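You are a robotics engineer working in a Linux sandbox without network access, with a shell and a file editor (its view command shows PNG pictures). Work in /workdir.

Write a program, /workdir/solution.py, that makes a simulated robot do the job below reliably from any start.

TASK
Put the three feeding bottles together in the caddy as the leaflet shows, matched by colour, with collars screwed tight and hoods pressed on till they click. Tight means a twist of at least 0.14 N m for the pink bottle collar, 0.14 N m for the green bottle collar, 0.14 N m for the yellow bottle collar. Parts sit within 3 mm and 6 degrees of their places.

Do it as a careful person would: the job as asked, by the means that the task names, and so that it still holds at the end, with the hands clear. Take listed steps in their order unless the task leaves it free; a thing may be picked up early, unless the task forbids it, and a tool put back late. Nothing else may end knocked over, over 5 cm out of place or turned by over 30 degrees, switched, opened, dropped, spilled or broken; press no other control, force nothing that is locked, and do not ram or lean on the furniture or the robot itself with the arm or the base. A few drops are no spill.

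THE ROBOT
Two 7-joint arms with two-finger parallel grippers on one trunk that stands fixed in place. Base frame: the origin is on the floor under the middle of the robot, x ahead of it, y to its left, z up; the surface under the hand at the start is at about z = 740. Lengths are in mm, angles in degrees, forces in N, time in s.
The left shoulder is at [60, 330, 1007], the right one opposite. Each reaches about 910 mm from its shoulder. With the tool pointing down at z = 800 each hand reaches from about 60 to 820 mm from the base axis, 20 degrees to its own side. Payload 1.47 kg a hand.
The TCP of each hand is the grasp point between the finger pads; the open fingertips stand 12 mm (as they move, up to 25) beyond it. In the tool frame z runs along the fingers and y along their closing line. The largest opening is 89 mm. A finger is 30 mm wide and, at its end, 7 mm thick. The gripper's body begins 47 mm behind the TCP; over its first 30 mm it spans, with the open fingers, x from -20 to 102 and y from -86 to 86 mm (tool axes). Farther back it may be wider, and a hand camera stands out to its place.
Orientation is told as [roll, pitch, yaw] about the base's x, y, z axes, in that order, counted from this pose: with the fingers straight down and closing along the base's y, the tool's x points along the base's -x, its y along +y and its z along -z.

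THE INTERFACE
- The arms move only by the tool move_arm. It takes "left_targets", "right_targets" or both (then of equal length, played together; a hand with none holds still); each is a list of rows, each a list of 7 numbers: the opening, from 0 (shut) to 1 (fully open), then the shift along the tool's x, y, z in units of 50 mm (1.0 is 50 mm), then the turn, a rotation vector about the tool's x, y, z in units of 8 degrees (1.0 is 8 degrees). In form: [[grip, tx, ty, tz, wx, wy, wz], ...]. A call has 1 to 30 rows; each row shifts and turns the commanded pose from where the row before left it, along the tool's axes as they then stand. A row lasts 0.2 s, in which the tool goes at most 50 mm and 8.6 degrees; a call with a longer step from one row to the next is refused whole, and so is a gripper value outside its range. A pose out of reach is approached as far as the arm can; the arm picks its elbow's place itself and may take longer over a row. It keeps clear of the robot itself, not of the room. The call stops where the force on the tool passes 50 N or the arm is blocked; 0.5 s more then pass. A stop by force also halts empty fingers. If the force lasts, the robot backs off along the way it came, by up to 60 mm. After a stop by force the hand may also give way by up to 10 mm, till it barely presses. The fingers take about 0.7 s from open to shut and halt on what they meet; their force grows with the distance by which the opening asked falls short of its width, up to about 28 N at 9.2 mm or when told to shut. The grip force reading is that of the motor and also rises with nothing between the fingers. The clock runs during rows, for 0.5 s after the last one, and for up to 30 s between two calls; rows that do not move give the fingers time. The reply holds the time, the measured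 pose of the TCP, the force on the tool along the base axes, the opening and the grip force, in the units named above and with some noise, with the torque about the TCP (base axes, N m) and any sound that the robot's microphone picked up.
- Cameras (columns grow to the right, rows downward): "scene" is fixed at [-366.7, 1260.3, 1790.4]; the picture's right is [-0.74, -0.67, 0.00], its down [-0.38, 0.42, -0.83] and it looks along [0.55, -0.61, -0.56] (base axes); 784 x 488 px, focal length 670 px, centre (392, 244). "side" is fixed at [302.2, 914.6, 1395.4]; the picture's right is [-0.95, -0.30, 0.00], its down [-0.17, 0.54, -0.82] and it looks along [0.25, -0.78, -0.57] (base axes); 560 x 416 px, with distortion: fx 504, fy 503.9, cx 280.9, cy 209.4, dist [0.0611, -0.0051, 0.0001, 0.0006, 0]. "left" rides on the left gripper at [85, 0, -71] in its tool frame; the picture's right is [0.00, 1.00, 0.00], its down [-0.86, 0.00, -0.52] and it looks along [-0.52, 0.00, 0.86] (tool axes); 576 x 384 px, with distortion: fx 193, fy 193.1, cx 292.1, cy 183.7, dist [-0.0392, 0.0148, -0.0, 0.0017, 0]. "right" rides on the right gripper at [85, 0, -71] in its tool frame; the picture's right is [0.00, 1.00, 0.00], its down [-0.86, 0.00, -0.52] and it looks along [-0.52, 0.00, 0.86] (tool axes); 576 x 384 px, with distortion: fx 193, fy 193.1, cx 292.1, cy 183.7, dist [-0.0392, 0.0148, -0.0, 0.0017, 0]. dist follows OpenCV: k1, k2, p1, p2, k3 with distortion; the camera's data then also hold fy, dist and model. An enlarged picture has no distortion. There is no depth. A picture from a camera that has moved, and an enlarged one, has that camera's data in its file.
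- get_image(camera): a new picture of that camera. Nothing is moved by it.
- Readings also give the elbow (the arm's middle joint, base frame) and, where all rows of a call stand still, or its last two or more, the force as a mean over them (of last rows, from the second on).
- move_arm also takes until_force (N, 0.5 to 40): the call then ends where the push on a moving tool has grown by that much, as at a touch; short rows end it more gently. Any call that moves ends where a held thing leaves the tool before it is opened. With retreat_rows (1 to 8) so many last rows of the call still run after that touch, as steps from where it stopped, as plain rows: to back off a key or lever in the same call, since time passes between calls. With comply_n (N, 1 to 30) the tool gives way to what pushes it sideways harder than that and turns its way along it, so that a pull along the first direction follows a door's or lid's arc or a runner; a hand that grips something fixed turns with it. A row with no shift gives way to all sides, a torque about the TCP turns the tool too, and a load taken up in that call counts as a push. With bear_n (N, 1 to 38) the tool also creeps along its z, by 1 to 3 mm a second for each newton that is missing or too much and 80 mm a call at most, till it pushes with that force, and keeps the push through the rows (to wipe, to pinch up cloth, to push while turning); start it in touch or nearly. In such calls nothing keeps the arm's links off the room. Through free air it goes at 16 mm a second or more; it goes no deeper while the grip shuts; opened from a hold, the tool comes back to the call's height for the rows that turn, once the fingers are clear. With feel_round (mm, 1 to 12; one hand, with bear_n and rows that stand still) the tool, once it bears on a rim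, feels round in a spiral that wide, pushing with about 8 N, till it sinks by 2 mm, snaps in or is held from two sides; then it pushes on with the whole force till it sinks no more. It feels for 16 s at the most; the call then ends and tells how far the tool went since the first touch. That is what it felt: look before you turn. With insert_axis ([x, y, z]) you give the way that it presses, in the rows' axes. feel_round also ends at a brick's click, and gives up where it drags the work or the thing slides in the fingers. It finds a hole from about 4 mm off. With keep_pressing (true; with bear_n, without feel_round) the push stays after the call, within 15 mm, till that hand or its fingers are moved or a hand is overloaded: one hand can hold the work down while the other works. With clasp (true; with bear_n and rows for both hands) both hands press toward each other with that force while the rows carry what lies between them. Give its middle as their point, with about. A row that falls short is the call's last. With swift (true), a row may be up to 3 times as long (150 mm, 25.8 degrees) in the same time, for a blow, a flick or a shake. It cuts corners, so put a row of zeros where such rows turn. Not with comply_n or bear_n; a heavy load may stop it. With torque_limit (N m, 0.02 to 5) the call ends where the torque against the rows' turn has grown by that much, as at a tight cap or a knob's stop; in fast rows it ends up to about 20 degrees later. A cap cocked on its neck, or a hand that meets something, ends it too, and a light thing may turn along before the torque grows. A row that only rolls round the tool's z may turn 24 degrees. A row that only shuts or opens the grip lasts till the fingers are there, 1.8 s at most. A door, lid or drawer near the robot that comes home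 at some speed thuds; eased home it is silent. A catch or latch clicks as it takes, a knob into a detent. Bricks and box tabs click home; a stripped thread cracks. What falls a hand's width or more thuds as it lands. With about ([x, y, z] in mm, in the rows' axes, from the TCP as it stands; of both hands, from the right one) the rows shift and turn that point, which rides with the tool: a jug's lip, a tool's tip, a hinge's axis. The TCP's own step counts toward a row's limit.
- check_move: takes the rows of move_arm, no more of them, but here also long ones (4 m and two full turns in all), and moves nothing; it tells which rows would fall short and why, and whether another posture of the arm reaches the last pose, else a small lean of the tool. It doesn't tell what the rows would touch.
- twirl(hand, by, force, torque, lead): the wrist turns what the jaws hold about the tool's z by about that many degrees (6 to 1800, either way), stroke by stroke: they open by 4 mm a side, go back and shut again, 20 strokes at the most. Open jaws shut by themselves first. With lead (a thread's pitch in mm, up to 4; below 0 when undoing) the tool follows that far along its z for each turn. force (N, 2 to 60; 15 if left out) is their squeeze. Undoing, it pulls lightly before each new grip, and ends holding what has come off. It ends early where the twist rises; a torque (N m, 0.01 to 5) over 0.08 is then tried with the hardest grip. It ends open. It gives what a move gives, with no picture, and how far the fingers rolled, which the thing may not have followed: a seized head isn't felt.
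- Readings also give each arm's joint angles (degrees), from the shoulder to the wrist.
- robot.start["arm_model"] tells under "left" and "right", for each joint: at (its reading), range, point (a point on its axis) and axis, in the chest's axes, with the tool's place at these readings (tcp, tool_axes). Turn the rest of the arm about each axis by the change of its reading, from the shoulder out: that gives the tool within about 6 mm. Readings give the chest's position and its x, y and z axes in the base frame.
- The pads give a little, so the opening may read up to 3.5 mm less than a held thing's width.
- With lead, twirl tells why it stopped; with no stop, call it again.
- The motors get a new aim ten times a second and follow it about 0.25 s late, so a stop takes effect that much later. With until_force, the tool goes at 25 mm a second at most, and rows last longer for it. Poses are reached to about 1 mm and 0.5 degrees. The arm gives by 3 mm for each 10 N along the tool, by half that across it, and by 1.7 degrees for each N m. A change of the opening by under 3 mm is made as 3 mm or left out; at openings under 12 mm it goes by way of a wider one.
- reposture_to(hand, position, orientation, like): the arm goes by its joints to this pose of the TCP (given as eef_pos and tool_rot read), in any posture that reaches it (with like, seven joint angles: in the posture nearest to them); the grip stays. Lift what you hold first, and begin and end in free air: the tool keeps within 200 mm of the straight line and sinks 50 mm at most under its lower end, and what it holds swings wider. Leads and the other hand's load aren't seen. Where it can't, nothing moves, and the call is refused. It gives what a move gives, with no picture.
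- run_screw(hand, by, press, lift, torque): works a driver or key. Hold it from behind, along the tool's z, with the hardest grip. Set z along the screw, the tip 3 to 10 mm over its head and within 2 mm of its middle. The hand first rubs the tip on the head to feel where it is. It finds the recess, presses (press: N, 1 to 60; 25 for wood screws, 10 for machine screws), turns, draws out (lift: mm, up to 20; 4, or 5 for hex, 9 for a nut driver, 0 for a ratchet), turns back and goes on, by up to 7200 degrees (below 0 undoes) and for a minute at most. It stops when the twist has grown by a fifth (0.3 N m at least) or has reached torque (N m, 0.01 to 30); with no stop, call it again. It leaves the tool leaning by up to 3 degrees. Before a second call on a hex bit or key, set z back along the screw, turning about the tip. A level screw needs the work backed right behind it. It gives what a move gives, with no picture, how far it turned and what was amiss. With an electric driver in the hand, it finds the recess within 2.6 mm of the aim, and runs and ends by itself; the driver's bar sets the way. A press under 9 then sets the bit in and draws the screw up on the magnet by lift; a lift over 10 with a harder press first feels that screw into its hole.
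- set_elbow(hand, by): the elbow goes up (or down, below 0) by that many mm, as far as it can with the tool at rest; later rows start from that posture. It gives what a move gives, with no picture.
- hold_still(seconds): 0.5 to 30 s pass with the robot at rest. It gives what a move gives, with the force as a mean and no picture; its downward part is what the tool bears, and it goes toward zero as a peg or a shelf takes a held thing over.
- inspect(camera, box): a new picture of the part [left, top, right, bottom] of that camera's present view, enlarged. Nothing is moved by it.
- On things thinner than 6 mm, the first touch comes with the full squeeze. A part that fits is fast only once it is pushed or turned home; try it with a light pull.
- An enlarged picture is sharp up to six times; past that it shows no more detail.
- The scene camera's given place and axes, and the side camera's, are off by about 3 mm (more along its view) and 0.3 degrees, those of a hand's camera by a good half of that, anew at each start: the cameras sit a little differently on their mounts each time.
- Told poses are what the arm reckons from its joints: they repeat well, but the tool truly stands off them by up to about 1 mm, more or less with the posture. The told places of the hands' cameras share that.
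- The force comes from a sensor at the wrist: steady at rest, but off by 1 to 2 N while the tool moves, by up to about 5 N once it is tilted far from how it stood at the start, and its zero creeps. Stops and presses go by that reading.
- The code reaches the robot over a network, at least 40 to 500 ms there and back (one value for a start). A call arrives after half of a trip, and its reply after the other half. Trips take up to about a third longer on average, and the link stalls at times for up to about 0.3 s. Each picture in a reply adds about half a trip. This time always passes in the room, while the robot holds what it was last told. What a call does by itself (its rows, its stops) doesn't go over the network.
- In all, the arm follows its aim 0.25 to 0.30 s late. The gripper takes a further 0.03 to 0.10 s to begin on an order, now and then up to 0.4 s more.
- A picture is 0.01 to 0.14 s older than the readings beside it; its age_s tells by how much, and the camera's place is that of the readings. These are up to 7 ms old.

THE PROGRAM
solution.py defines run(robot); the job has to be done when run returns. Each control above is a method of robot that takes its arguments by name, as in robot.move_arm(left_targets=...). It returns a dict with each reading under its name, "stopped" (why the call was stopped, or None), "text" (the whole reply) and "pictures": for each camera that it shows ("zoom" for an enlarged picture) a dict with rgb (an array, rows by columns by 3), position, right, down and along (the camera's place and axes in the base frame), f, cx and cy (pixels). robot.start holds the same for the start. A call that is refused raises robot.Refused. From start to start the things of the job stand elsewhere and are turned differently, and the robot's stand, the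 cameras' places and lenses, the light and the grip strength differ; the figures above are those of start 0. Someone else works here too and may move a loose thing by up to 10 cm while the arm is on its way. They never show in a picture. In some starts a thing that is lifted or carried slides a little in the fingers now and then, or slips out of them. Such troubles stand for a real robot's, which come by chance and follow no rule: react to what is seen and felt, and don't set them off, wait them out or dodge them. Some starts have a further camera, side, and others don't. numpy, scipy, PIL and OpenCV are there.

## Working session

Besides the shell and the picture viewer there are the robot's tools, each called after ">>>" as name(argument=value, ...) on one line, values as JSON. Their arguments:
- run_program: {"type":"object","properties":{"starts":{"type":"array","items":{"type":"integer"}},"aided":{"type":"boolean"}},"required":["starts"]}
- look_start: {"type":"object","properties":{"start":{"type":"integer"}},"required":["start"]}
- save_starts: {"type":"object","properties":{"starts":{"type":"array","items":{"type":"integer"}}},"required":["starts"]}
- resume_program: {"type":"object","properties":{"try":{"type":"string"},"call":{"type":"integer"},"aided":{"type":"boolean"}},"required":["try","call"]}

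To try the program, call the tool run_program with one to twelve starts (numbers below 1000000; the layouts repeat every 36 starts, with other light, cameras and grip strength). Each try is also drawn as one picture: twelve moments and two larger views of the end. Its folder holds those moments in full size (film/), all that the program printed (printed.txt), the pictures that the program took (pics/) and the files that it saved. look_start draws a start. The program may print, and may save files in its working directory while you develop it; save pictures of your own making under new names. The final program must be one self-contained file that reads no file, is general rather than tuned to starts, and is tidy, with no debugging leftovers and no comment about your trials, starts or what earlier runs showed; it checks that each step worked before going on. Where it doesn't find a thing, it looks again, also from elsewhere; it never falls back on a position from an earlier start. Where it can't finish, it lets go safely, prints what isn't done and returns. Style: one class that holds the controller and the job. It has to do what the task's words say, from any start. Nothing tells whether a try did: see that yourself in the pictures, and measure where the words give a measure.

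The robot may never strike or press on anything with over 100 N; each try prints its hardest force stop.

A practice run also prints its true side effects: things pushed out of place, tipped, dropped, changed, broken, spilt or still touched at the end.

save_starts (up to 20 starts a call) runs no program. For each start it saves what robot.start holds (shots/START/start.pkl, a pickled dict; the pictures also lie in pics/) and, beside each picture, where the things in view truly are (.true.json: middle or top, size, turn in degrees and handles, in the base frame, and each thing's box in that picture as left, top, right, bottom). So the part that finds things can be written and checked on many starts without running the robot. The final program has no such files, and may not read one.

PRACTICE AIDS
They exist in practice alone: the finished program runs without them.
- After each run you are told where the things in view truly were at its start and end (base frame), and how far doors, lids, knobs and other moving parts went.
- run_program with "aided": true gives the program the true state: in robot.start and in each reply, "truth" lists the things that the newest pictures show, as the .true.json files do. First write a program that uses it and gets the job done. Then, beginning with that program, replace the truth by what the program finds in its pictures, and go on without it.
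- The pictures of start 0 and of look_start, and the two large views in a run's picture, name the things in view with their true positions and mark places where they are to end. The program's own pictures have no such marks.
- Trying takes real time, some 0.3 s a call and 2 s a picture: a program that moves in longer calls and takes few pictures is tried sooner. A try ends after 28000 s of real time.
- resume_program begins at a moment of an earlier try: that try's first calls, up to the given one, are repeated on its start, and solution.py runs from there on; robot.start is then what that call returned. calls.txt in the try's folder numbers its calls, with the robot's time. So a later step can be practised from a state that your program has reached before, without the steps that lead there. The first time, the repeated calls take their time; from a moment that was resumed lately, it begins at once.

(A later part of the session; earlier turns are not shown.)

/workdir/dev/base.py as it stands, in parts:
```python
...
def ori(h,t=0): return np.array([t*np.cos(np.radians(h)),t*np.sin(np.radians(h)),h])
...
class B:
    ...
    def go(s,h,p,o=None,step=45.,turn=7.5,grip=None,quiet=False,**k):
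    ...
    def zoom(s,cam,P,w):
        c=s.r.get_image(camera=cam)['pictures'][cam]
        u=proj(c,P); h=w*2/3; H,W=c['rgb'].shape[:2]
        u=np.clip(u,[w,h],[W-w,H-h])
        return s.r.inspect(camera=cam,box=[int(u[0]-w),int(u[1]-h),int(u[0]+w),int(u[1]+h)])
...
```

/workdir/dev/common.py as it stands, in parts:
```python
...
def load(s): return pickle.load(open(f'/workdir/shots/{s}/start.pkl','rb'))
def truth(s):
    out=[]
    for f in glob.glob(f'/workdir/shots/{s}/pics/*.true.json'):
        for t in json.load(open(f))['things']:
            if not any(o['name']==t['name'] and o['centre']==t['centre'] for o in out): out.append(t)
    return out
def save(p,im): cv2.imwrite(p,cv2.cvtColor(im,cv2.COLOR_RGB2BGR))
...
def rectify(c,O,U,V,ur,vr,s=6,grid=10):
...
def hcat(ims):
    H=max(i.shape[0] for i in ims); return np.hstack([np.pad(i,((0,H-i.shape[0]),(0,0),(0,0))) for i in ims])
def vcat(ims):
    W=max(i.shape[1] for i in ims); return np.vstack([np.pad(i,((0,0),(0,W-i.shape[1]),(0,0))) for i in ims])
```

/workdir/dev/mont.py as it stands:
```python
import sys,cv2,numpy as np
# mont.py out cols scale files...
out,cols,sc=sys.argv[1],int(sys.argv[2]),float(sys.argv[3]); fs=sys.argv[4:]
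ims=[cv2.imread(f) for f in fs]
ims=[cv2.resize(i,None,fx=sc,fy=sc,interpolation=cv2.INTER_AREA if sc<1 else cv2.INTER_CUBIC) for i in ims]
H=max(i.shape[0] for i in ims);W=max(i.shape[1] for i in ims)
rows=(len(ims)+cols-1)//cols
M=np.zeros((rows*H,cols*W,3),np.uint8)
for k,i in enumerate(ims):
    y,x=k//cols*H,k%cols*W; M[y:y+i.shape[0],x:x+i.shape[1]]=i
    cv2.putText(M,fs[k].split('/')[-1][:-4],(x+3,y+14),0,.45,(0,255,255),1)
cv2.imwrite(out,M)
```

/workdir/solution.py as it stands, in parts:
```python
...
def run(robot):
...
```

View /workdir/tmp/m.png

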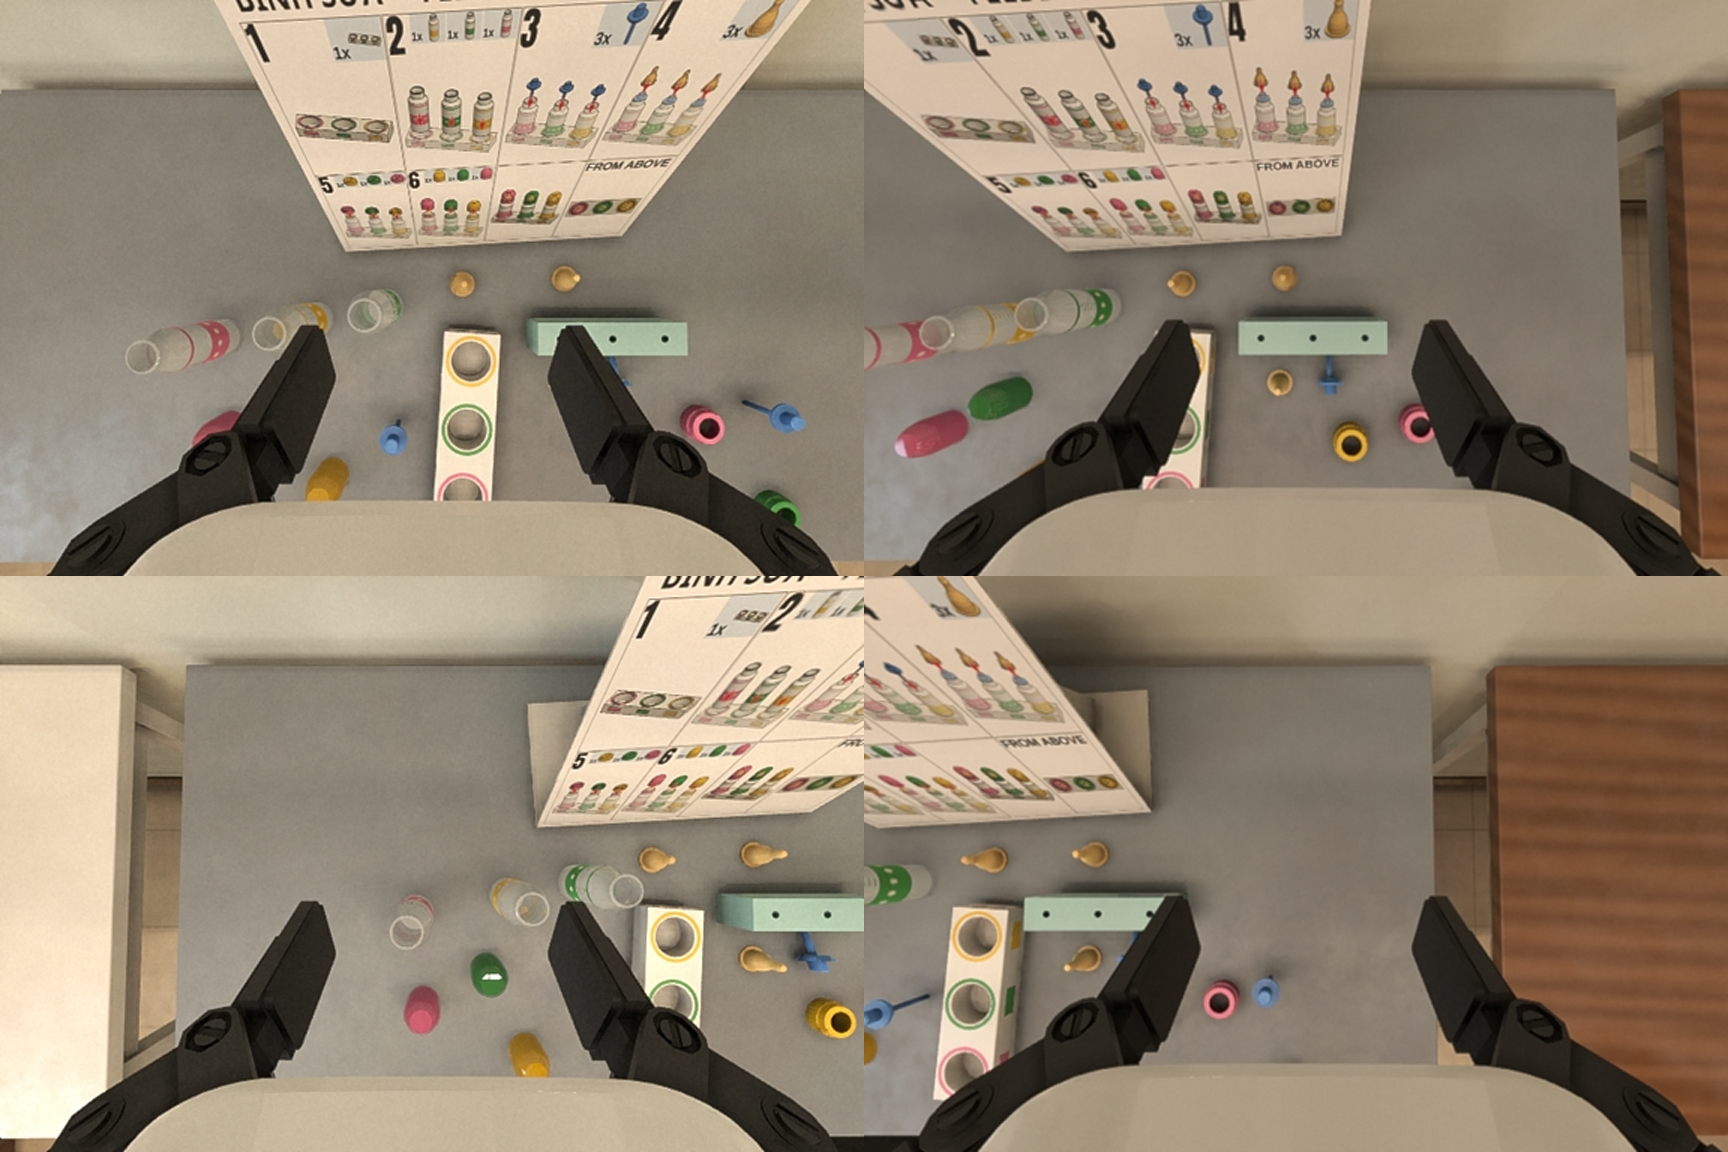

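```bash
cd /workdir; cat > /tmp/a.py <<'E'
import sys; sys.path.insert(0,'dev')
from common import *
np.set_printoptions(suppress=True,precision=1)
S=pickle.load(open('runs/013_start22/survey.pkl','rb'))
cs=[{k:np.array(v) if isinstance(v,(list,tuple)) else v for k,v in c.items()} for h,box,c,*_ in S]
def ray(i,u,v):
    c=cs[i]; d=c['along']+c['right']*((u+.5)/1.5-c['cx'])/c['f']+c['down']*((v+.5)/1.5-c['cy'])/c['f']; return c['position'],d/np.linalg.norm(d)
def tri(*o):
    A=0;b=0
    for k in o:
        p,d=ray(*k); M=np.eye(3)-np.outer(d,d); A=A+M; b=b+M@p
    return np.linalg.solve(A,b)
def at(i,u,v,z):
    p,d=ray(i,u,v); return p+d*(z-p[2])/d[2]
print(tri((4,346,251),(8,204,251),(5,537,251)),tri((4,622,236),(8,479,236),(9,287,236)))
print('3',tri((4,529,30),(8,238,30)),'4',tri((4,661,20),(8,373,22)),'6',tri((4,414,180),(8,225,180)),'1',tri((4,257,42),(5,647,44)))
print('back',tri((5,527,128)) if 0 else at(5,527,128,740),at(9,283,114,740))
print('holes',tri((4,612,339),(8,449,338),(5,827,339),(9,234,338)),tri((4,665,339),(8,501,338),(9,285,338)))
for z in (790,): print([at(8,*p,z) for p in ((375,321),(523,321),(523,354),(375,354))])
print('table',at(5,187,89,740),at(9,566,89,740),at(5,176,490,740),at(9,574,490,740),at(4,20,560,740))
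# caddy close up from old runs
import glob
print(glob.glob('runs/005_start21/pics/*.png')[:40])
E
python /tmp/a.py
```

```text
[673.5 250.2 744.2] [ 696.5 -169.6  747.3]
3 [815.4  41.7 967. ] 4 [824.1 -59.7 965.4] 6 [744.6 139.2 848.9] 1 [800.8 244.6 970.3]
back [866.2 261.4 740. ] [ 891.9 -155.2  740. ]
holes [ 549.5 -123.1  791.8] [ 550.3 -193.   792.9]
[array([574.3, -23.1, 790. ]), array([ 573.8, -224.2,  790. ]), array([ 529.3, -223.7,  790. ]), array([530. , -23.3, 790. ])]
table [928.1 794.3 740. ] [ 931.9 -601.7  740. ] [314.2 793.6 740. ] [ 313.4 -603.1  740. ] [213.5 732.2 740. ]
['runs/005_start21/pics/025_left.png', 'runs/005_start21/pics/012_right.png', 'runs/005_start21/pics/000_scene.png', 'runs/005_start21/pics/018_right.png', 'runs/005_start21/pics/000_left.png', 'runs/005_start21/pics/050_zoom.png', 'runs/005_start21/pics/019_right.png', 'runs/005_start21/pics/035_right.png', 'runs/005_start21/pics/029_left.png', 'runs/005_start21/pics/061_zoom.png', 'runs/005_start21/pics/049_left.png', 'runs/005_start21/pics/065_zoom.png', 'runs/005_start21/pics/016_right.png', 'runs/005_start21/pics/036_zoom.png', 'runs/005_start21/pics/045_left.png', 'runs/005_start21/pics/000_right.png', 'runs/005_start21/pics/020_zoom.png', 'runs/005_start21/pics/052_left.png', 'runs/005_start21/pics/064_left.png', 'runs/005_start21/pics/014_right.png', 'runs/005_start21/pics/053_zoom.png', 'runs/005_start21/pics/033_left.png', 'runs/005_start21/pics/032_zoom.png', 'runs/005_start21/pics/046_zoom.png', 'runs/005_start21/pics/030_zoom.png', 'runs/005_start21/pics/057_left.png', 'runs/005_start21/pics/027_left.png', 'runs/005_start21/pics/031_left.png', 'runs/005_start21/pics/058_zoom.png', 'runs/005_start21/pics/013_zoom.png', 'runs/005_start21/pics/028_zoom.png', 'runs/005_start21/pics/034_zoom.png',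 'runs/005_start21/pics/026_zoom.png', 'runs/005_start21/pics/015_zoom.png', 'runs/005_start21/pics/060_left.png', 'runs/005_start21/pics/000_side.png', 'runs/005_start21/pics/017_right.png']
```

```bash
cd /workdir
ls runs/005_start21/pics | head -30; python - <<'E'
import sys; sys.path.insert(0,'dev')
from common import *
S=load(0)
print([ (r) for r in S['arm_model']['left']['range']])
fs=sorted(glob.glob('runs/005_start21/pics/*zoom.png'))[:12]
import subprocess; subprocess.run(['python','dev/mont.py','tmp/m.png','4','.7',*fs])
E
```

```text
000_left.json
000_left.png
000_right.json
000_right.png
000_scene.json
000_scene.png
000_side.json
000_side.png
012_right.json
012_right.png
013_zoom.json
013_zoom.png
014_right.json
014_right.png
015_zoom.json
015_zoom.png
016_right.json
016_right.png
017_right.json
017_right.png
018_right.json
018_right.png
019_right.json
019_right.png
020_zoom.json
020_zoom.png
025_left.json
025_left.png
026_zoom.json
026_zoom.png
[[-175.0, 175.0], [-116.0, 118.0], [-175.0, 175.0], [-3.0, 181.0], [-175.0, 175.0], [-95.0, 178.0], [-175.0, 175.0]]
```

View /workdir/tmp/m.png

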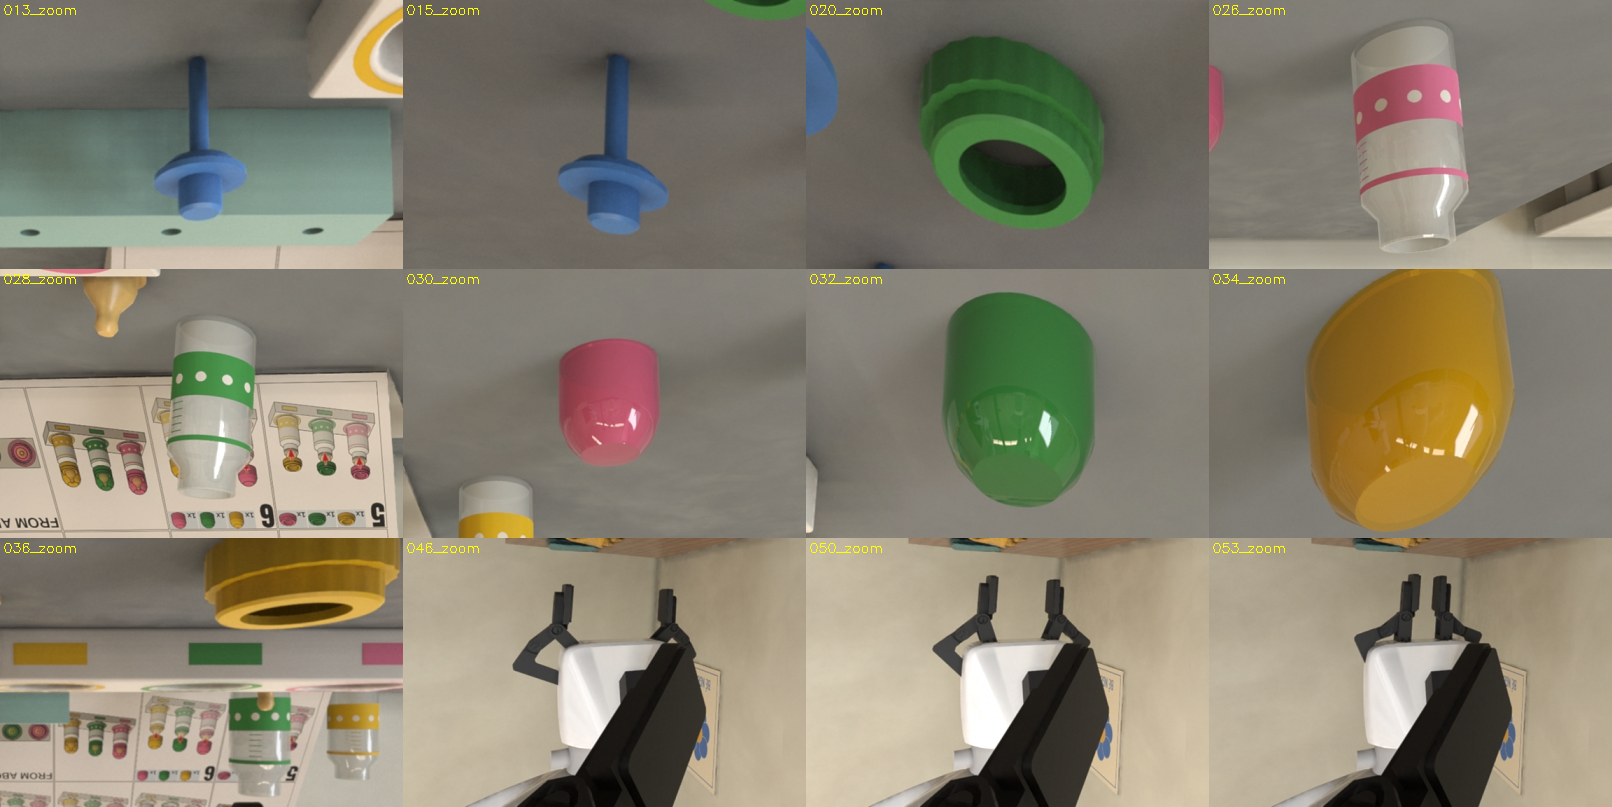

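```bash
cd /workdir; cp dev/base.py solution.py; cat >> solution.py <<'E'
import pickle
def run(robot):
    b=B(robot); out=[]; T=[]
    def shot(h,box=(0,0,576,384),tag='wide'):
        r=robot.inspect(camera=h,box=[int(x) for x in box]); out.append((h,tag,dict(r['pictures']['zoom']),b.last[h+'_eef_pos'],b.last[h+'_tool_rot'],b.last[h+'_joint angles'])); T.append(r.get('truth'))
        return r
    for h,s in (('left',1),('right',-1)):
        b.go(h,[400,s*430,1070],ori(0,33),quiet=True); shot(h)
    for h,s in (('left',1),('right',-1)):
        b.go(h,[400,s*130,1070],ori(0,33),quiet=True); shot(h)
        b.go(h,[620,s*130,1070],ori(0,33),quiet=True); shot(h)
        b.go(h,[620,s*430,1070],ori(0,33),quiet=True); shot(h); shot(h,(166,150,418,318),'finger')
        cad=[t for t in robot.start['truth'] if 'caddy' in t['name']][0]['centre']
        b.go(h,[cad[0]-50,cad[1],960],ori(0,35),quiet=True); shot(h,(150,60,450,260),'caddy')
        b.go(h,[400,s*430,1070],ori(0,33),quiet=True)
    pickle.dump((out,T),open('survey.pkl','wb'))
E
```

```text
(no output)
```

>>> run_program(starts=[39,58,31,41,70,47,27,55,35,18], aided=true)

```text
start 39: the program ran to its end; ended at 51 s after 25 calls; force stops 0; side effects: none; picture: runs/014_start39/film.png
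truly, at the start (base frame, mm): bottle caddy middle [601.0, 10.0, 755.0], turned -95.0 degrees; pink feeding bottle middle [721.0, 370.0, 800.0], turned -79.0 degrees; vent tube middle [457.0, 19.0, 773.0], turned 103.0 degrees; teat middle [519.0, -383.0, 761.0], turned -110.0 degrees; green feeding bottle middle [795.0, 123.0, 800.0], turned -43.0 degrees; vent tube middle [757.0, -180.0, 753.0], turned -92.0 degrees; teat middle [599.0, -427.0, 761.0], turned -172.0 degrees; yellow feeding bottle middle [703.0, 217.0, 800.0], turned 95.0 degrees; vent tube middle [714.0, 101.0, 773.0], turned 114.0 degrees; teat middle [785.0, -306.0, 761.0], turned -156.0 degrees; pink bottle collar middle [467.0, -264.0, 750.0], turned -76.0 degrees; pink bottle hood middle [637.0, 326.0, 765.0], turned -5.0 degrees; green bottle collar middle [581.0, -302.0, 750.0], turned -67.0 degrees; green bottle hood middle [562.0, 206.0, 765.0], turned 141.0 degrees; yellow bottle collar middle [459.0, -123.0, 750.0], turned 21.0 degrees; yellow bottle hood middle [450.0, 180.0, 765.0], turned 112.0 degrees
truly, at the end (base frame, mm): bottle caddy middle [601.0, 10.0, 755.0], turned -95.0 degrees; pink feeding bottle middle [721.0, 370.0, 800.0], turned -79.0 degrees; vent tube middle [457.0, 19.0, 773.0], turned 103.0 degrees; teat middle [519.0, -383.0, 761.0], turned -110.0 degrees; green feeding bottle middle [795.0, 123.0, 800.0], turned -43.0 degrees; vent tube middle [757.0, -180.0, 753.0], turned -92.0 degrees; teat middle [599.0, -427.0, 761.0], turned -172.0 degrees; yellow feeding bottle middle [703.0, 217.0, 800.0], turned 95.0 degrees; vent tube middle [714.0, 101.0, 773.0], turned 114.0 degrees; teat middle [785.0, -306.0, 761.0], turned -156.0 degrees; pink bottle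 collar middle [467.0, -264.0, 750.0], turned -76.0 degrees; pink bottle hood middle [637.0, 326.0, 765.0], turned -5.0 degrees; green bottle collar middle [581.0, -302.0, 750.0], turned -67.0 degrees; green bottle hood middle [562.0, 206.0, 765.0], turned 141.0 degrees; yellow bottle collar middle [459.0, -123.0, 750.0], turned 21.0 degrees; yellow bottle hood middle [450.0, 180.0, 765.0], turned 112.0 degrees

start 58: the program ran to its end; ended at 48 s after 25 calls; force stops 0; side effects: none; picture: runs/014_start58/film.png
truly, at the start (base frame, mm): bottle caddy middle [420.0, 74.0, 755.0], turned -4.0 degrees; pink feeding bottle middle [544.0, 438.0, 800.0], turned -162.0 degrees; vent tube middle [417.0, 173.0, 773.0], turned -53.0 degrees; teat middle [474.0, -71.0, 761.0], turned 139.0 degrees; green feeding bottle middle [589.0, 195.0, 800.0], turned 101.0 degrees; vent tube middle [495.0, -146.0, 753.0], turned 106.0 degrees; teat middle [632.0, -78.0, 761.0], turned -113.0 degrees; yellow feeding bottle middle [569.0, 299.0, 800.0], turned 123.0 degrees; vent tube middle [445.0, -347.0, 773.0], turned 104.0 degrees; teat middle [624.0, 78.0, 761.0], turned 103.0 degrees; pink bottle collar middle [416.0, -276.0, 750.0], turned 0.0 degrees; pink bottle hood middle [408.0, 426.0, 765.0], turned -175.0 degrees; green bottle collar middle [290.0, -380.0, 750.0], turned 164.0 degrees; green bottle hood middle [458.0, 331.0, 765.0], turned -117.0 degrees; yellow bottle collar middle [390.0, -176.0, 750.0], turned -23.0 degrees; yellow bottle hood middle [338.0, 273.0, 765.0], turned -157.0 degrees
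truly, at the end (base frame, mm): bottle caddy middle [420.0, 74.0, 755.0], turned -4.0 degrees; pink feeding bottle middle [544.0, 438.0, 800.0], turned -162.0 degrees; vent tube middle [417.0, 173.0, 773.0], turned -53.0 degrees; teat middle [474.0, -71.0, 761.0], turned 139.0 degrees; green feeding bottle middle [589.0, 195.0, 800.0], turned 101.0 degrees; vent tube middle [495.0, -146.0, 753.0], turned 106.0 degrees; teat middle [632.0, -78.0, 761.0], turned -113.0 degrees; yellow feeding bottle middle [569.0, 299.0, 800.0], turned 123.0 degrees; vent tube middle [445.0, -347.0, 773.0], turned 104.0 degrees; teat middle [624.0, 78.0, 761.0], turned 103.0 degrees; pink bottle collar middle [416.0, -276.0, 750.0], turned 0.0 degrees; pink bottle hood middle [408.0, 426.0, 765.0], turned -175.0 degrees; green bottle collar middle [290.0, -380.0, 750.0], turned 164.0 degrees; green bottle hood middle [458.0, 331.0, 765.0], turned -117.0 degrees; yellow bottle collar middle [390.0, -176.0, 750.0], turned -23.0 degrees; yellow bottle hood middle [338.0, 273.0, 765.0], turned -157.0 degrees

start 31: the program ran to its end; ended at 39 s after 25 calls; force stops 0; side effects: none; picture: runs/014_start31/film.png
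truly, at the start (base frame, mm): bottle caddy middle [595.0, 106.0, 755.0], turned -86.0 degrees; pink feeding bottle middle [814.0, 449.0, 800.0], turned 78.0 degrees; vent tube middle [714.0, 13.0, 753.0], turned 7.0 degrees; teat middle [586.0, -346.0, 761.0], turned -110.0 degrees; green feeding bottle middle [736.0, 205.0, 800.0], turned 165.0 degrees; vent tube middle [727.0, -173.0, 780.0], turned 52.0 degrees; teat middle [444.0, -299.0, 761.0], turned 93.0 degrees; yellow feeding bottle middle [696.0, 362.0, 800.0], turned -164.0 degrees; vent tube middle [700.0, 61.0, 773.0], turned -84.0 degrees; teat middle [626.0, -115.0, 761.0], turned -154.0 degrees; pink bottle collar middle [524.0, -157.0, 750.0], turned -41.0 degrees; pink bottle hood middle [657.0, 454.0, 765.0], turned -143.0 degrees; green bottle collar middle [434.0, -225.0, 750.0], turned -69.0 degrees; green bottle hood middle [593.0, 328.0, 765.0], turned -132.0 degrees; yellow bottle collar middle [449.0, -37.0, 750.0], turned -134.0 degrees; yellow bottle hood middle [460.0, 302.0, 765.0], turned 82.0 degrees
truly, at the end (base frame, mm): bottle caddy middle [595.0, 106.0, 755.0], turned -86.0 degrees; pink feeding bottle middle [814.0, 449.0, 800.0], turned 78.0 degrees; vent tube middle [714.0, 13.0, 753.0], turned 7.0 degrees; teat middle [586.0, -346.0, 761.0], turned -110.0 degrees; green feeding bottle middle [736.0, 205.0, 800.0], turned 165.0 degrees; vent tube middle [727.0, -173.0, 780.0], turned 52.0 degrees; teat middle [444.0, -299.0, 761.0], turned 93.0 degrees; yellow feeding bottle middle [696.0, 362.0, 800.0], turned -164.0 degrees; vent tube middle [700.0, 61.0, 773.0], turned -84.0 degrees; teat middle [626.0, -115.0, 761.0], turned -154.0 degrees; pink bottle collar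 middle [524.0, -157.0, 750.0], turned -41.0 degrees; pink bottle hood middle [657.0, 454.0, 765.0], turned -143.0 degrees; green bottle collar middle [434.0, -225.0, 750.0], turned -69.0 degrees; green bottle hood middle [593.0, 328.0, 765.0], turned -132.0 degrees; yellow bottle collar middle [449.0, -37.0, 750.0], turned -134.0 degrees; yellow bottle hood middle [460.0, 302.0, 765.0], turned 82.0 degrees

start 41: the program ran to its end; ended at 40 s after 25 calls; force stops 0; side effects: none; picture: runs/014_start41/film.png
truly, at the start (base frame, mm): bottle caddy middle [614.0, 142.0, 755.0], turned -92.0 degrees; pink feeding bottle middle [733.0, 463.0, 800.0], turned -83.0 degrees; vent tube middle [518.0, 253.0, 773.0], turned 52.0 degrees; teat middle [583.0, -53.0, 761.0], turned -123.0 degrees; green feeding bottle middle [727.0, 246.0, 800.0], turned 147.0 degrees; vent tube middle [700.0, 35.0, 780.0], turned -18.0 degrees; teat middle [547.0, -161.0, 761.0], turned 54.0 degrees; yellow feeding bottle middle [790.0, 369.0, 800.0], turned -93.0 degrees; vent tube middle [768.0, 118.0, 773.0], turned 116.0 degrees; teat middle [778.0, -215.0, 761.0], turned 2.0 degrees; pink bottle collar middle [489.0, -16.0, 750.0], turned 165.0 degrees; pink bottle hood middle [475.0, 474.0, 765.0], turned -93.0 degrees; green bottle collar middle [427.0, -276.0, 750.0], turned 127.0 degrees; green bottle hood middle [581.0, 379.0, 765.0], turned 51.0 degrees; yellow bottle collar middle [460.0, 101.0, 750.0], turned 41.0 degrees; yellow bottle hood middle [453.0, 350.0, 765.0], turned -147.0 degrees
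truly, at the end (base frame, mm): bottle caddy middle [614.0, 142.0, 755.0], turned -92.0 degrees; pink feeding bottle middle [733.0, 463.0, 800.0], turned -83.0 degrees; vent tube middle [518.0, 253.0, 773.0], turned 52.0 degrees; teat middle [583.0, -53.0, 761.0], turned -123.0 degrees; green feeding bottle middle [727.0, 246.0, 800.0], turned 147.0 degrees; vent tube middle [700.0, 35.0, 780.0], turned -18.0 degrees; teat middle [547.0, -161.0, 761.0], turned 54.0 degrees; yellow feeding bottle middle [790.0, 369.0, 800.0], turned -93.0 degrees; vent tube middle [768.0, 118.0, 773.0], turned 116.0 degrees; teat middle [778.0, -215.0, 761.0], turned 2.0 degrees; pink bottle collar middle [489.0, -16.0, 750.0], turned 165.0 degrees; pink bottle hood middle [475.0, 474.0, 765.0], turned -93.0 degrees; green bottle collar middle [427.0, -276.0, 750.0], turned 127.0 degrees; green bottle hood middle [581.0, 379.0, 765.0], turned 51.0 degrees; yellow bottle collar middle [460.0, 101.0, 750.0], turned 41.0 degrees; yellow bottle hood middle [453.0, 350.0, 765.0], turned -147.0 degrees

start 70: the program ran to its end; ended at 52 s after 25 calls; force stops 0; side effects: none; picture: runs/014_start70/film.png
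truly, at the start (base frame, mm): bottle caddy middle [518.0, -6.0, 755.0], turned 1.0 degrees; pink feeding bottle middle [799.0, 246.0, 800.0], turned -169.0 degrees; vent tube middle [640.0, -112.0, 779.0], turned 83.0 degrees; teat middle [501.0, -434.0, 761.0], turned 1.0 degrees; green feeding bottle middle [717.0, 138.0, 800.0], turned -58.0 degrees; vent tube middle [410.0, -353.0, 773.0], turned 30.0 degrees; teat middle [716.0, -218.0, 761.0], turned -59.0 degrees; yellow feeding bottle middle [616.0, 169.0, 800.0], turned -97.0 degrees; vent tube middle [581.0, -327.0, 773.0], turned -150.0 degrees; teat middle [467.0, -119.0, 761.0], turned -69.0 degrees; pink bottle collar middle [378.0, -262.0, 750.0], turned 142.0 degrees; pink bottle hood middle [496.0, 237.0, 765.0], turned 50.0 degrees; green bottle collar middle [508.0, -309.0, 750.0], turned -179.0 degrees; green bottle hood middle [514.0, 149.0, 765.0], turned -24.0 degrees; yellow bottle collar middle [486.0, -215.0, 750.0], turned -75.0 degrees; yellow bottle hood middle [497.0, 378.0, 765.0], turned 159.0 degrees
truly, at the end (base frame, mm): bottle caddy middle [518.0, -6.0, 755.0], turned 1.0 degrees; pink feeding bottle middle [799.0, 246.0, 800.0], turned -169.0 degrees; vent tube middle [640.0, -112.0, 779.0], turned 83.0 degrees; teat middle [501.0, -434.0, 761.0], turned 1.0 degrees; green feeding bottle middle [717.0, 138.0, 800.0], turned -58.0 degrees; vent tube middle [410.0, -353.0, 773.0], turned 30.0 degrees; teat middle [716.0, -218.0, 761.0], turned -59.0 degrees; yellow feeding bottle middle [616.0, 169.0, 800.0], turned -97.0 degrees; vent tube middle [581.0, -327.0, 773.0], turned -150.0 degrees; teat middle [467.0, -119.0, 761.0], turned -69.0 degrees; pink bottle collar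 middle [378.0, -262.0, 750.0], turned 142.0 degrees; pink bottle hood middle [496.0, 237.0, 765.0], turned 50.0 degrees; green bottle collar middle [508.0, -309.0, 750.0], turned -179.0 degrees; green bottle hood middle [514.0, 149.0, 765.0], turned -24.0 degrees; yellow bottle collar middle [486.0, -215.0, 750.0], turned -75.0 degrees; yellow bottle hood middle [497.0, 378.0, 765.0], turned 159.0 degrees

start 47: the program ran to its end; ended at 45 s after 25 calls; force stops 0; side effects: none; picture: runs/014_start47/film.png
truly, at the start (base frame, mm): bottle caddy middle [649.0, 166.0, 755.0], turned 103.0 degrees; pink feeding bottle middle [932.0, 310.0, 800.0], turned 69.0 degrees; vent tube middle [474.0, 3.0, 773.0], turned 162.0 degrees; teat middle [467.0, 191.0, 761.0], turned 128.0 degrees; green feeding bottle middle [810.0, 227.0, 800.0], turned -25.0 degrees; vent tube middle [596.0, -388.0, 773.0], turned -131.0 degrees; teat middle [566.0, -177.0, 761.0], turned -176.0 degrees; yellow feeding bottle middle [778.0, 389.0, 800.0], turned 111.0 degrees; vent tube middle [765.0, 53.0, 773.0], turned -47.0 degrees; teat middle [558.0, -10.0, 761.0], turned 177.0 degrees; pink bottle collar middle [644.0, -83.0, 750.0], turned -92.0 degrees; pink bottle hood middle [808.0, 478.0, 765.0], turned -96.0 degrees; green bottle collar middle [657.0, -183.0, 750.0], turned -52.0 degrees; green bottle hood middle [628.0, 352.0, 765.0], turned -86.0 degrees; yellow bottle collar middle [475.0, -68.0, 750.0], turned -93.0 degrees; yellow bottle hood middle [536.0, 365.0, 765.0], turned 40.0 degrees
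truly, at the end (base frame, mm): bottle caddy middle [649.0, 166.0, 755.0], turned 103.0 degrees; pink feeding bottle middle [932.0, 310.0, 800.0], turned 69.0 degrees; vent tube middle [474.0, 3.0, 773.0], turned 162.0 degrees; teat middle [467.0, 191.0, 761.0], turned 128.0 degrees; green feeding bottle middle [810.0, 227.0, 800.0], turned -25.0 degrees; vent tube middle [596.0, -388.0, 773.0], turned -131.0 degrees; teat middle [566.0, -177.0, 761.0], turned -176.0 degrees; yellow feeding bottle middle [778.0, 389.0, 800.0], turned 111.0 degrees; vent tube middle [765.0, 53.0, 773.0], turned -47.0 degrees; teat middle [558.0, -10.0, 761.0], turned 177.0 degrees; pink bottle collar middle [644.0, -83.0, 750.0], turned -92.0 degrees; pink bottle hood middle [808.0, 478.0, 765.0], turned -96.0 degrees; green bottle collar middle [657.0, -183.0, 750.0], turned -52.0 degrees; green bottle hood middle [628.0, 352.0, 765.0], turned -86.0 degrees; yellow bottle collar middle [475.0, -68.0, 750.0], turned -93.0 degrees; yellow bottle hood middle [536.0, 365.0, 765.0], turned 40.0 degrees

start 27: the program ran to its end; ended at 50 s after 25 calls; force stops 0; side effects: none; picture: runs/014_start27/film.png
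truly, at the start (base frame, mm): bottle caddy middle [684.0, -11.0, 755.0], turned -91.0 degrees; pink feeding bottle middle [599.0, 438.0, 800.0], turned -13.0 degrees; vent tube middle [801.0, -67.0, 773.0], turned 30.0 degrees; teat middle [559.0, -461.0, 761.0], turned 175.0 degrees; green feeding bottle middle [775.0, 110.0, 800.0], turned 13.0 degrees; vent tube middle [893.0, -190.0, 773.0], turned 107.0 degrees; teat middle [554.0, -175.0, 761.0], turned -103.0 degrees; yellow feeding bottle middle [839.0, 199.0, 800.0], turned -96.0 degrees; vent tube middle [630.0, -262.0, 773.0], turned 23.0 degrees; teat middle [721.0, -401.0, 761.0], turned -68.0 degrees; pink bottle collar middle [528.0, -278.0, 750.0], turned -141.0 degrees; pink bottle hood middle [683.0, 283.0, 765.0], turned -116.0 degrees; green bottle collar middle [519.0, -392.0, 750.0], turned -70.0 degrees; green bottle hood middle [666.0, 170.0, 765.0], turned -100.0 degrees; yellow bottle collar middle [517.0, -73.0, 750.0], turned -9.0 degrees; yellow bottle hood middle [527.0, 277.0, 765.0], turned -54.0 degrees
truly, at the end (base frame, mm): bottle caddy middle [684.0, -11.0, 755.0], turned -91.0 degrees; pink feeding bottle middle [599.0, 438.0, 800.0], turned -13.0 degrees; vent tube middle [801.0, -67.0, 773.0], turned 30.0 degrees; teat middle [559.0, -461.0, 761.0], turned 175.0 degrees; green feeding bottle middle [775.0, 110.0, 800.0], turned 13.0 degrees; vent tube middle [893.0, -190.0, 773.0], turned 107.0 degrees; teat middle [554.0, -175.0, 761.0], turned -103.0 degrees; yellow feeding bottle middle [839.0, 199.0, 800.0], turned -96.0 degrees; vent tube middle [630.0, -262.0, 773.0], turned 23.0 degrees; teat middle [721.0, -401.0, 761.0], turned -68.0 degrees; pink bottle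 collar middle [528.0, -278.0, 750.0], turned -141.0 degrees; pink bottle hood middle [683.0, 283.0, 765.0], turned -116.0 degrees; green bottle collar middle [519.0, -392.0, 750.0], turned -70.0 degrees; green bottle hood middle [666.0, 170.0, 765.0], turned -100.0 degrees; yellow bottle collar middle [517.0, -73.0, 750.0], turned -9.0 degrees; yellow bottle hood middle [527.0, 277.0, 765.0], turned -54.0 degrees

start 55: the program ran to its end; ended at 44 s after 25 calls; force stops 0; side effects: none; picture: runs/014_start55/film.png
truly, at the start (base frame, mm): bottle caddy middle [649.0, -14.0, 755.0], turned 179.0 degrees; pink feeding bottle middle [793.0, 274.0, 800.0], turned -8.0 degrees; vent tube middle [834.0, 74.0, 773.0], turned 180.0 degrees; teat middle [539.0, -177.0, 761.0], turned 98.0 degrees; green feeding bottle middle [608.0, 84.0, 800.0], turned -173.0 degrees; vent tube middle [706.0, -102.0, 773.0], turned -102.0 degrees; teat middle [853.0, -385.0, 761.0], turned -15.0 degrees; yellow feeding bottle middle [687.0, 94.0, 800.0], turned -96.0 degrees; vent tube middle [644.0, -503.0, 773.0], turned -95.0 degrees; teat middle [716.0, -469.0, 761.0], turned 143.0 degrees; pink bottle collar middle [534.0, -305.0, 750.0], turned -95.0 degrees; pink bottle hood middle [546.0, 294.0, 765.0], turned 149.0 degrees; green bottle collar middle [493.0, -438.0, 750.0], turned 72.0 degrees; green bottle hood middle [649.0, 203.0, 765.0], turned 65.0 degrees; yellow bottle collar middle [626.0, -161.0, 750.0], turned 29.0 degrees; yellow bottle hood middle [506.0, 136.0, 765.0], turned 142.0 degrees
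truly, at the end (base frame, mm): bottle caddy middle [649.0, -14.0, 755.0], turned 179.0 degrees; pink feeding bottle middle [793.0, 274.0, 800.0], turned -8.0 degrees; vent tube middle [834.0, 74.0, 773.0], turned 180.0 degrees; teat middle [539.0, -177.0, 761.0], turned 98.0 degrees; green feeding bottle middle [608.0, 84.0, 800.0], turned -173.0 degrees; vent tube middle [706.0, -102.0, 773.0], turned -102.0 degrees; teat middle [853.0, -385.0, 761.0], turned -15.0 degrees; yellow feeding bottle middle [687.0, 94.0, 800.0], turned -96.0 degrees; vent tube middle [644.0, -503.0, 773.0], turned -95.0 degrees; teat middle [716.0, -469.0, 761.0], turned 143.0 degrees; pink bottle collar middle [534.0, -305.0, 750.0], turned -95.0 degrees; pink bottle hood middle [546.0, 294.0, 765.0], turned 149.0 degrees; green bottle collar middle [493.0, -438.0, 750.0], turned 72.0 degrees; green bottle hood middle [649.0, 203.0, 765.0], turned 65.0 degrees; yellow bottle collar middle [626.0, -161.0, 750.0], turned 29.0 degrees; yellow bottle hood middle [506.0, 136.0, 765.0], turned 142.0 degrees

start 35: the program ran to its end; ended at 49 s after 25 calls; force stops 0; side effects: none; picture: runs/014_start35/film.png
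truly, at the start (base frame, mm): bottle caddy middle [500.0, 231.0, 755.0], turned 5.0 degrees; pink feeding bottle middle [746.0, 503.0, 800.0], turned -81.0 degrees; vent tube middle [411.0, -46.0, 773.0], turned -173.0 degrees; teat middle [629.0, 92.0, 761.0], turned 172.0 degrees; green feeding bottle middle [712.0, 288.0, 800.0], turned 158.0 degrees; vent tube middle [745.0, 97.0, 773.0], turned 82.0 degrees; teat middle [596.0, -182.0, 761.0], turned -177.0 degrees; yellow feeding bottle middle [604.0, 352.0, 800.0], turned -77.0 degrees; vent tube middle [735.0, -148.0, 773.0], turned 63.0 degrees; teat middle [528.0, 97.0, 761.0], turned 163.0 degrees; pink bottle collar middle [493.0, -94.0, 750.0], turned 131.0 degrees; pink bottle hood middle [564.0, 494.0, 765.0], turned -77.0 degrees; green bottle collar middle [381.0, -206.0, 750.0], turned -36.0 degrees; green bottle hood middle [501.0, 404.0, 765.0], turned 174.0 degrees; yellow bottle collar middle [442.0, 24.0, 750.0], turned 171.0 degrees; yellow bottle hood middle [377.0, 392.0, 765.0], turned -138.0 degrees
truly, at the end (base frame, mm): bottle caddy middle [500.0, 231.0, 755.0], turned 5.0 degrees; pink feeding bottle middle [746.0, 503.0, 800.0], turned -81.0 degrees; vent tube middle [411.0, -46.0, 773.0], turned -173.0 degrees; teat middle [629.0, 92.0, 761.0], turned 172.0 degrees; green feeding bottle middle [712.0, 288.0, 800.0], turned 158.0 degrees; vent tube middle [745.0, 97.0, 773.0], turned 82.0 degrees; teat middle [596.0, -182.0, 761.0], turned -177.0 degrees; yellow feeding bottle middle [604.0, 352.0, 800.0], turned -77.0 degrees; vent tube middle [735.0, -148.0, 773.0], turned 63.0 degrees; teat middle [528.0, 97.0, 761.0], turned 163.0 degrees; pink bottle collar middle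 [493.0, -94.0, 750.0], turned 131.0 degrees; pink bottle hood middle [564.0, 494.0, 765.0], turned -77.0 degrees; green bottle collar middle [381.0, -206.0, 750.0], turned -36.0 degrees; green bottle hood middle [501.0, 404.0, 765.0], turned 174.0 degrees; yellow bottle collar middle [442.0, 24.0, 750.0], turned 171.0 degrees; yellow bottle hood middle [377.0, 392.0, 765.0], turned -138.0 degrees

start 18: the program ran to its end; ended at 47 s after 25 calls; force stops 0; side effects: none; picture: runs/014_start18/film.png
truly, at the start (base frame, mm): bottle caddy middle [518.0, -107.0, 755.0], turned 21.0 degrees; pink feeding bottle middle [642.0, 291.0, 800.0], turned 65.0 degrees; vent tube middle [476.0, -335.0, 773.0], turned -24.0 degrees; teat middle [384.0, 42.0, 761.0], turned 160.0 degrees; green feeding bottle middle [569.0, 78.0, 800.0], turned -177.0 degrees; vent tube middle [669.0, -301.0, 773.0], turned 156.0 degrees; teat middle [555.0, -388.0, 761.0], turned -102.0 degrees; yellow feeding bottle middle [659.0, 186.0, 800.0], turned 155.0 degrees; vent tube middle [529.0, -262.0, 773.0], turned 1.0 degrees; teat middle [319.0, -141.0, 761.0], turned 24.0 degrees; pink bottle collar middle [313.0, -315.0, 750.0], turned -44.0 degrees; pink bottle hood middle [536.0, 268.0, 765.0], turned -111.0 degrees; green bottle collar middle [413.0, -429.0, 750.0], turned -104.0 degrees; green bottle hood middle [468.0, 126.0, 765.0], turned -82.0 degrees; yellow bottle collar middle [418.0, -249.0, 750.0], turned -37.0 degrees; yellow bottle hood middle [351.0, 191.0, 765.0], turned 19.0 degrees
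truly, at the end (base frame, mm): bottle caddy middle [518.0, -107.0, 755.0], turned 21.0 degrees; pink feeding bottle middle [642.0, 291.0, 800.0], turned 65.0 degrees; vent tube middle [476.0, -335.0, 773.0], turned -24.0 degrees; teat middle [384.0, 42.0, 761.0], turned 160.0 degrees; green feeding bottle middle [569.0, 78.0, 800.0], turned -177.0 degrees; vent tube middle [669.0, -301.0, 773.0], turned 156.0 degrees; teat middle [555.0, -388.0, 761.0], turned -102.0 degrees; yellow feeding bottle middle [659.0, 186.0, 800.0], turned 155.0 degrees; vent tube middle [529.0, -262.0, 773.0], turned 1.0 degrees; teat middle [319.0, -141.0, 761.0], turned 24.0 degrees; pink bottle collar middle [313.0, -315.0, 750.0], turned -44.0 degrees; pink bottle hood middle [536.0, 268.0, 765.0], turned -111.0 degrees; green bottle collar middle [413.0, -429.0, 750.0], turned -104.0 degrees; green bottle hood middle [468.0, 126.0, 765.0], turned -82.0 degrees; yellow bottle collar middle [418.0, -249.0, 750.0], turned -37.0 degrees; yellow bottle hood middle [351.0, 191.0, 765.0], turned 19.0 degrees
```

```bash
cd /workdir
cat > /tmp/a.py <<'E'
import sys; sys.path.insert(0,'dev')
from common import *
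ims=[];fi=[]
for s in (39,58,31):
    S,T=pickle.load(open(f'runs/014_start{s}/survey.pkl','rb'))
    cad=[t for t in truth(s%36) if 'caddy' in t['name']][0]
    c=[c for h,tag,c,*_ in S if tag=='caddy'][0]; c={k:np.array(v) if isinstance(v,(list,tuple)) else v for k,v in c.items()}
    a=np.radians(cad['yaw'])
    ims.append(rectify(c,[*cad['centre'][:2],770],[np.cos(a),np.sin(a),0],[-np.sin(a),np.cos(a),0],(-140,140),(-45,45),s=4))
    fi.append([c for h,tag,c,*_ in S if tag=='finger'][0]['rgb'])
save('tmp/m.png',hcat([vcat(ims),vcat(fi)]))
E
python /tmp/a.py
```

```text
(no output)
```

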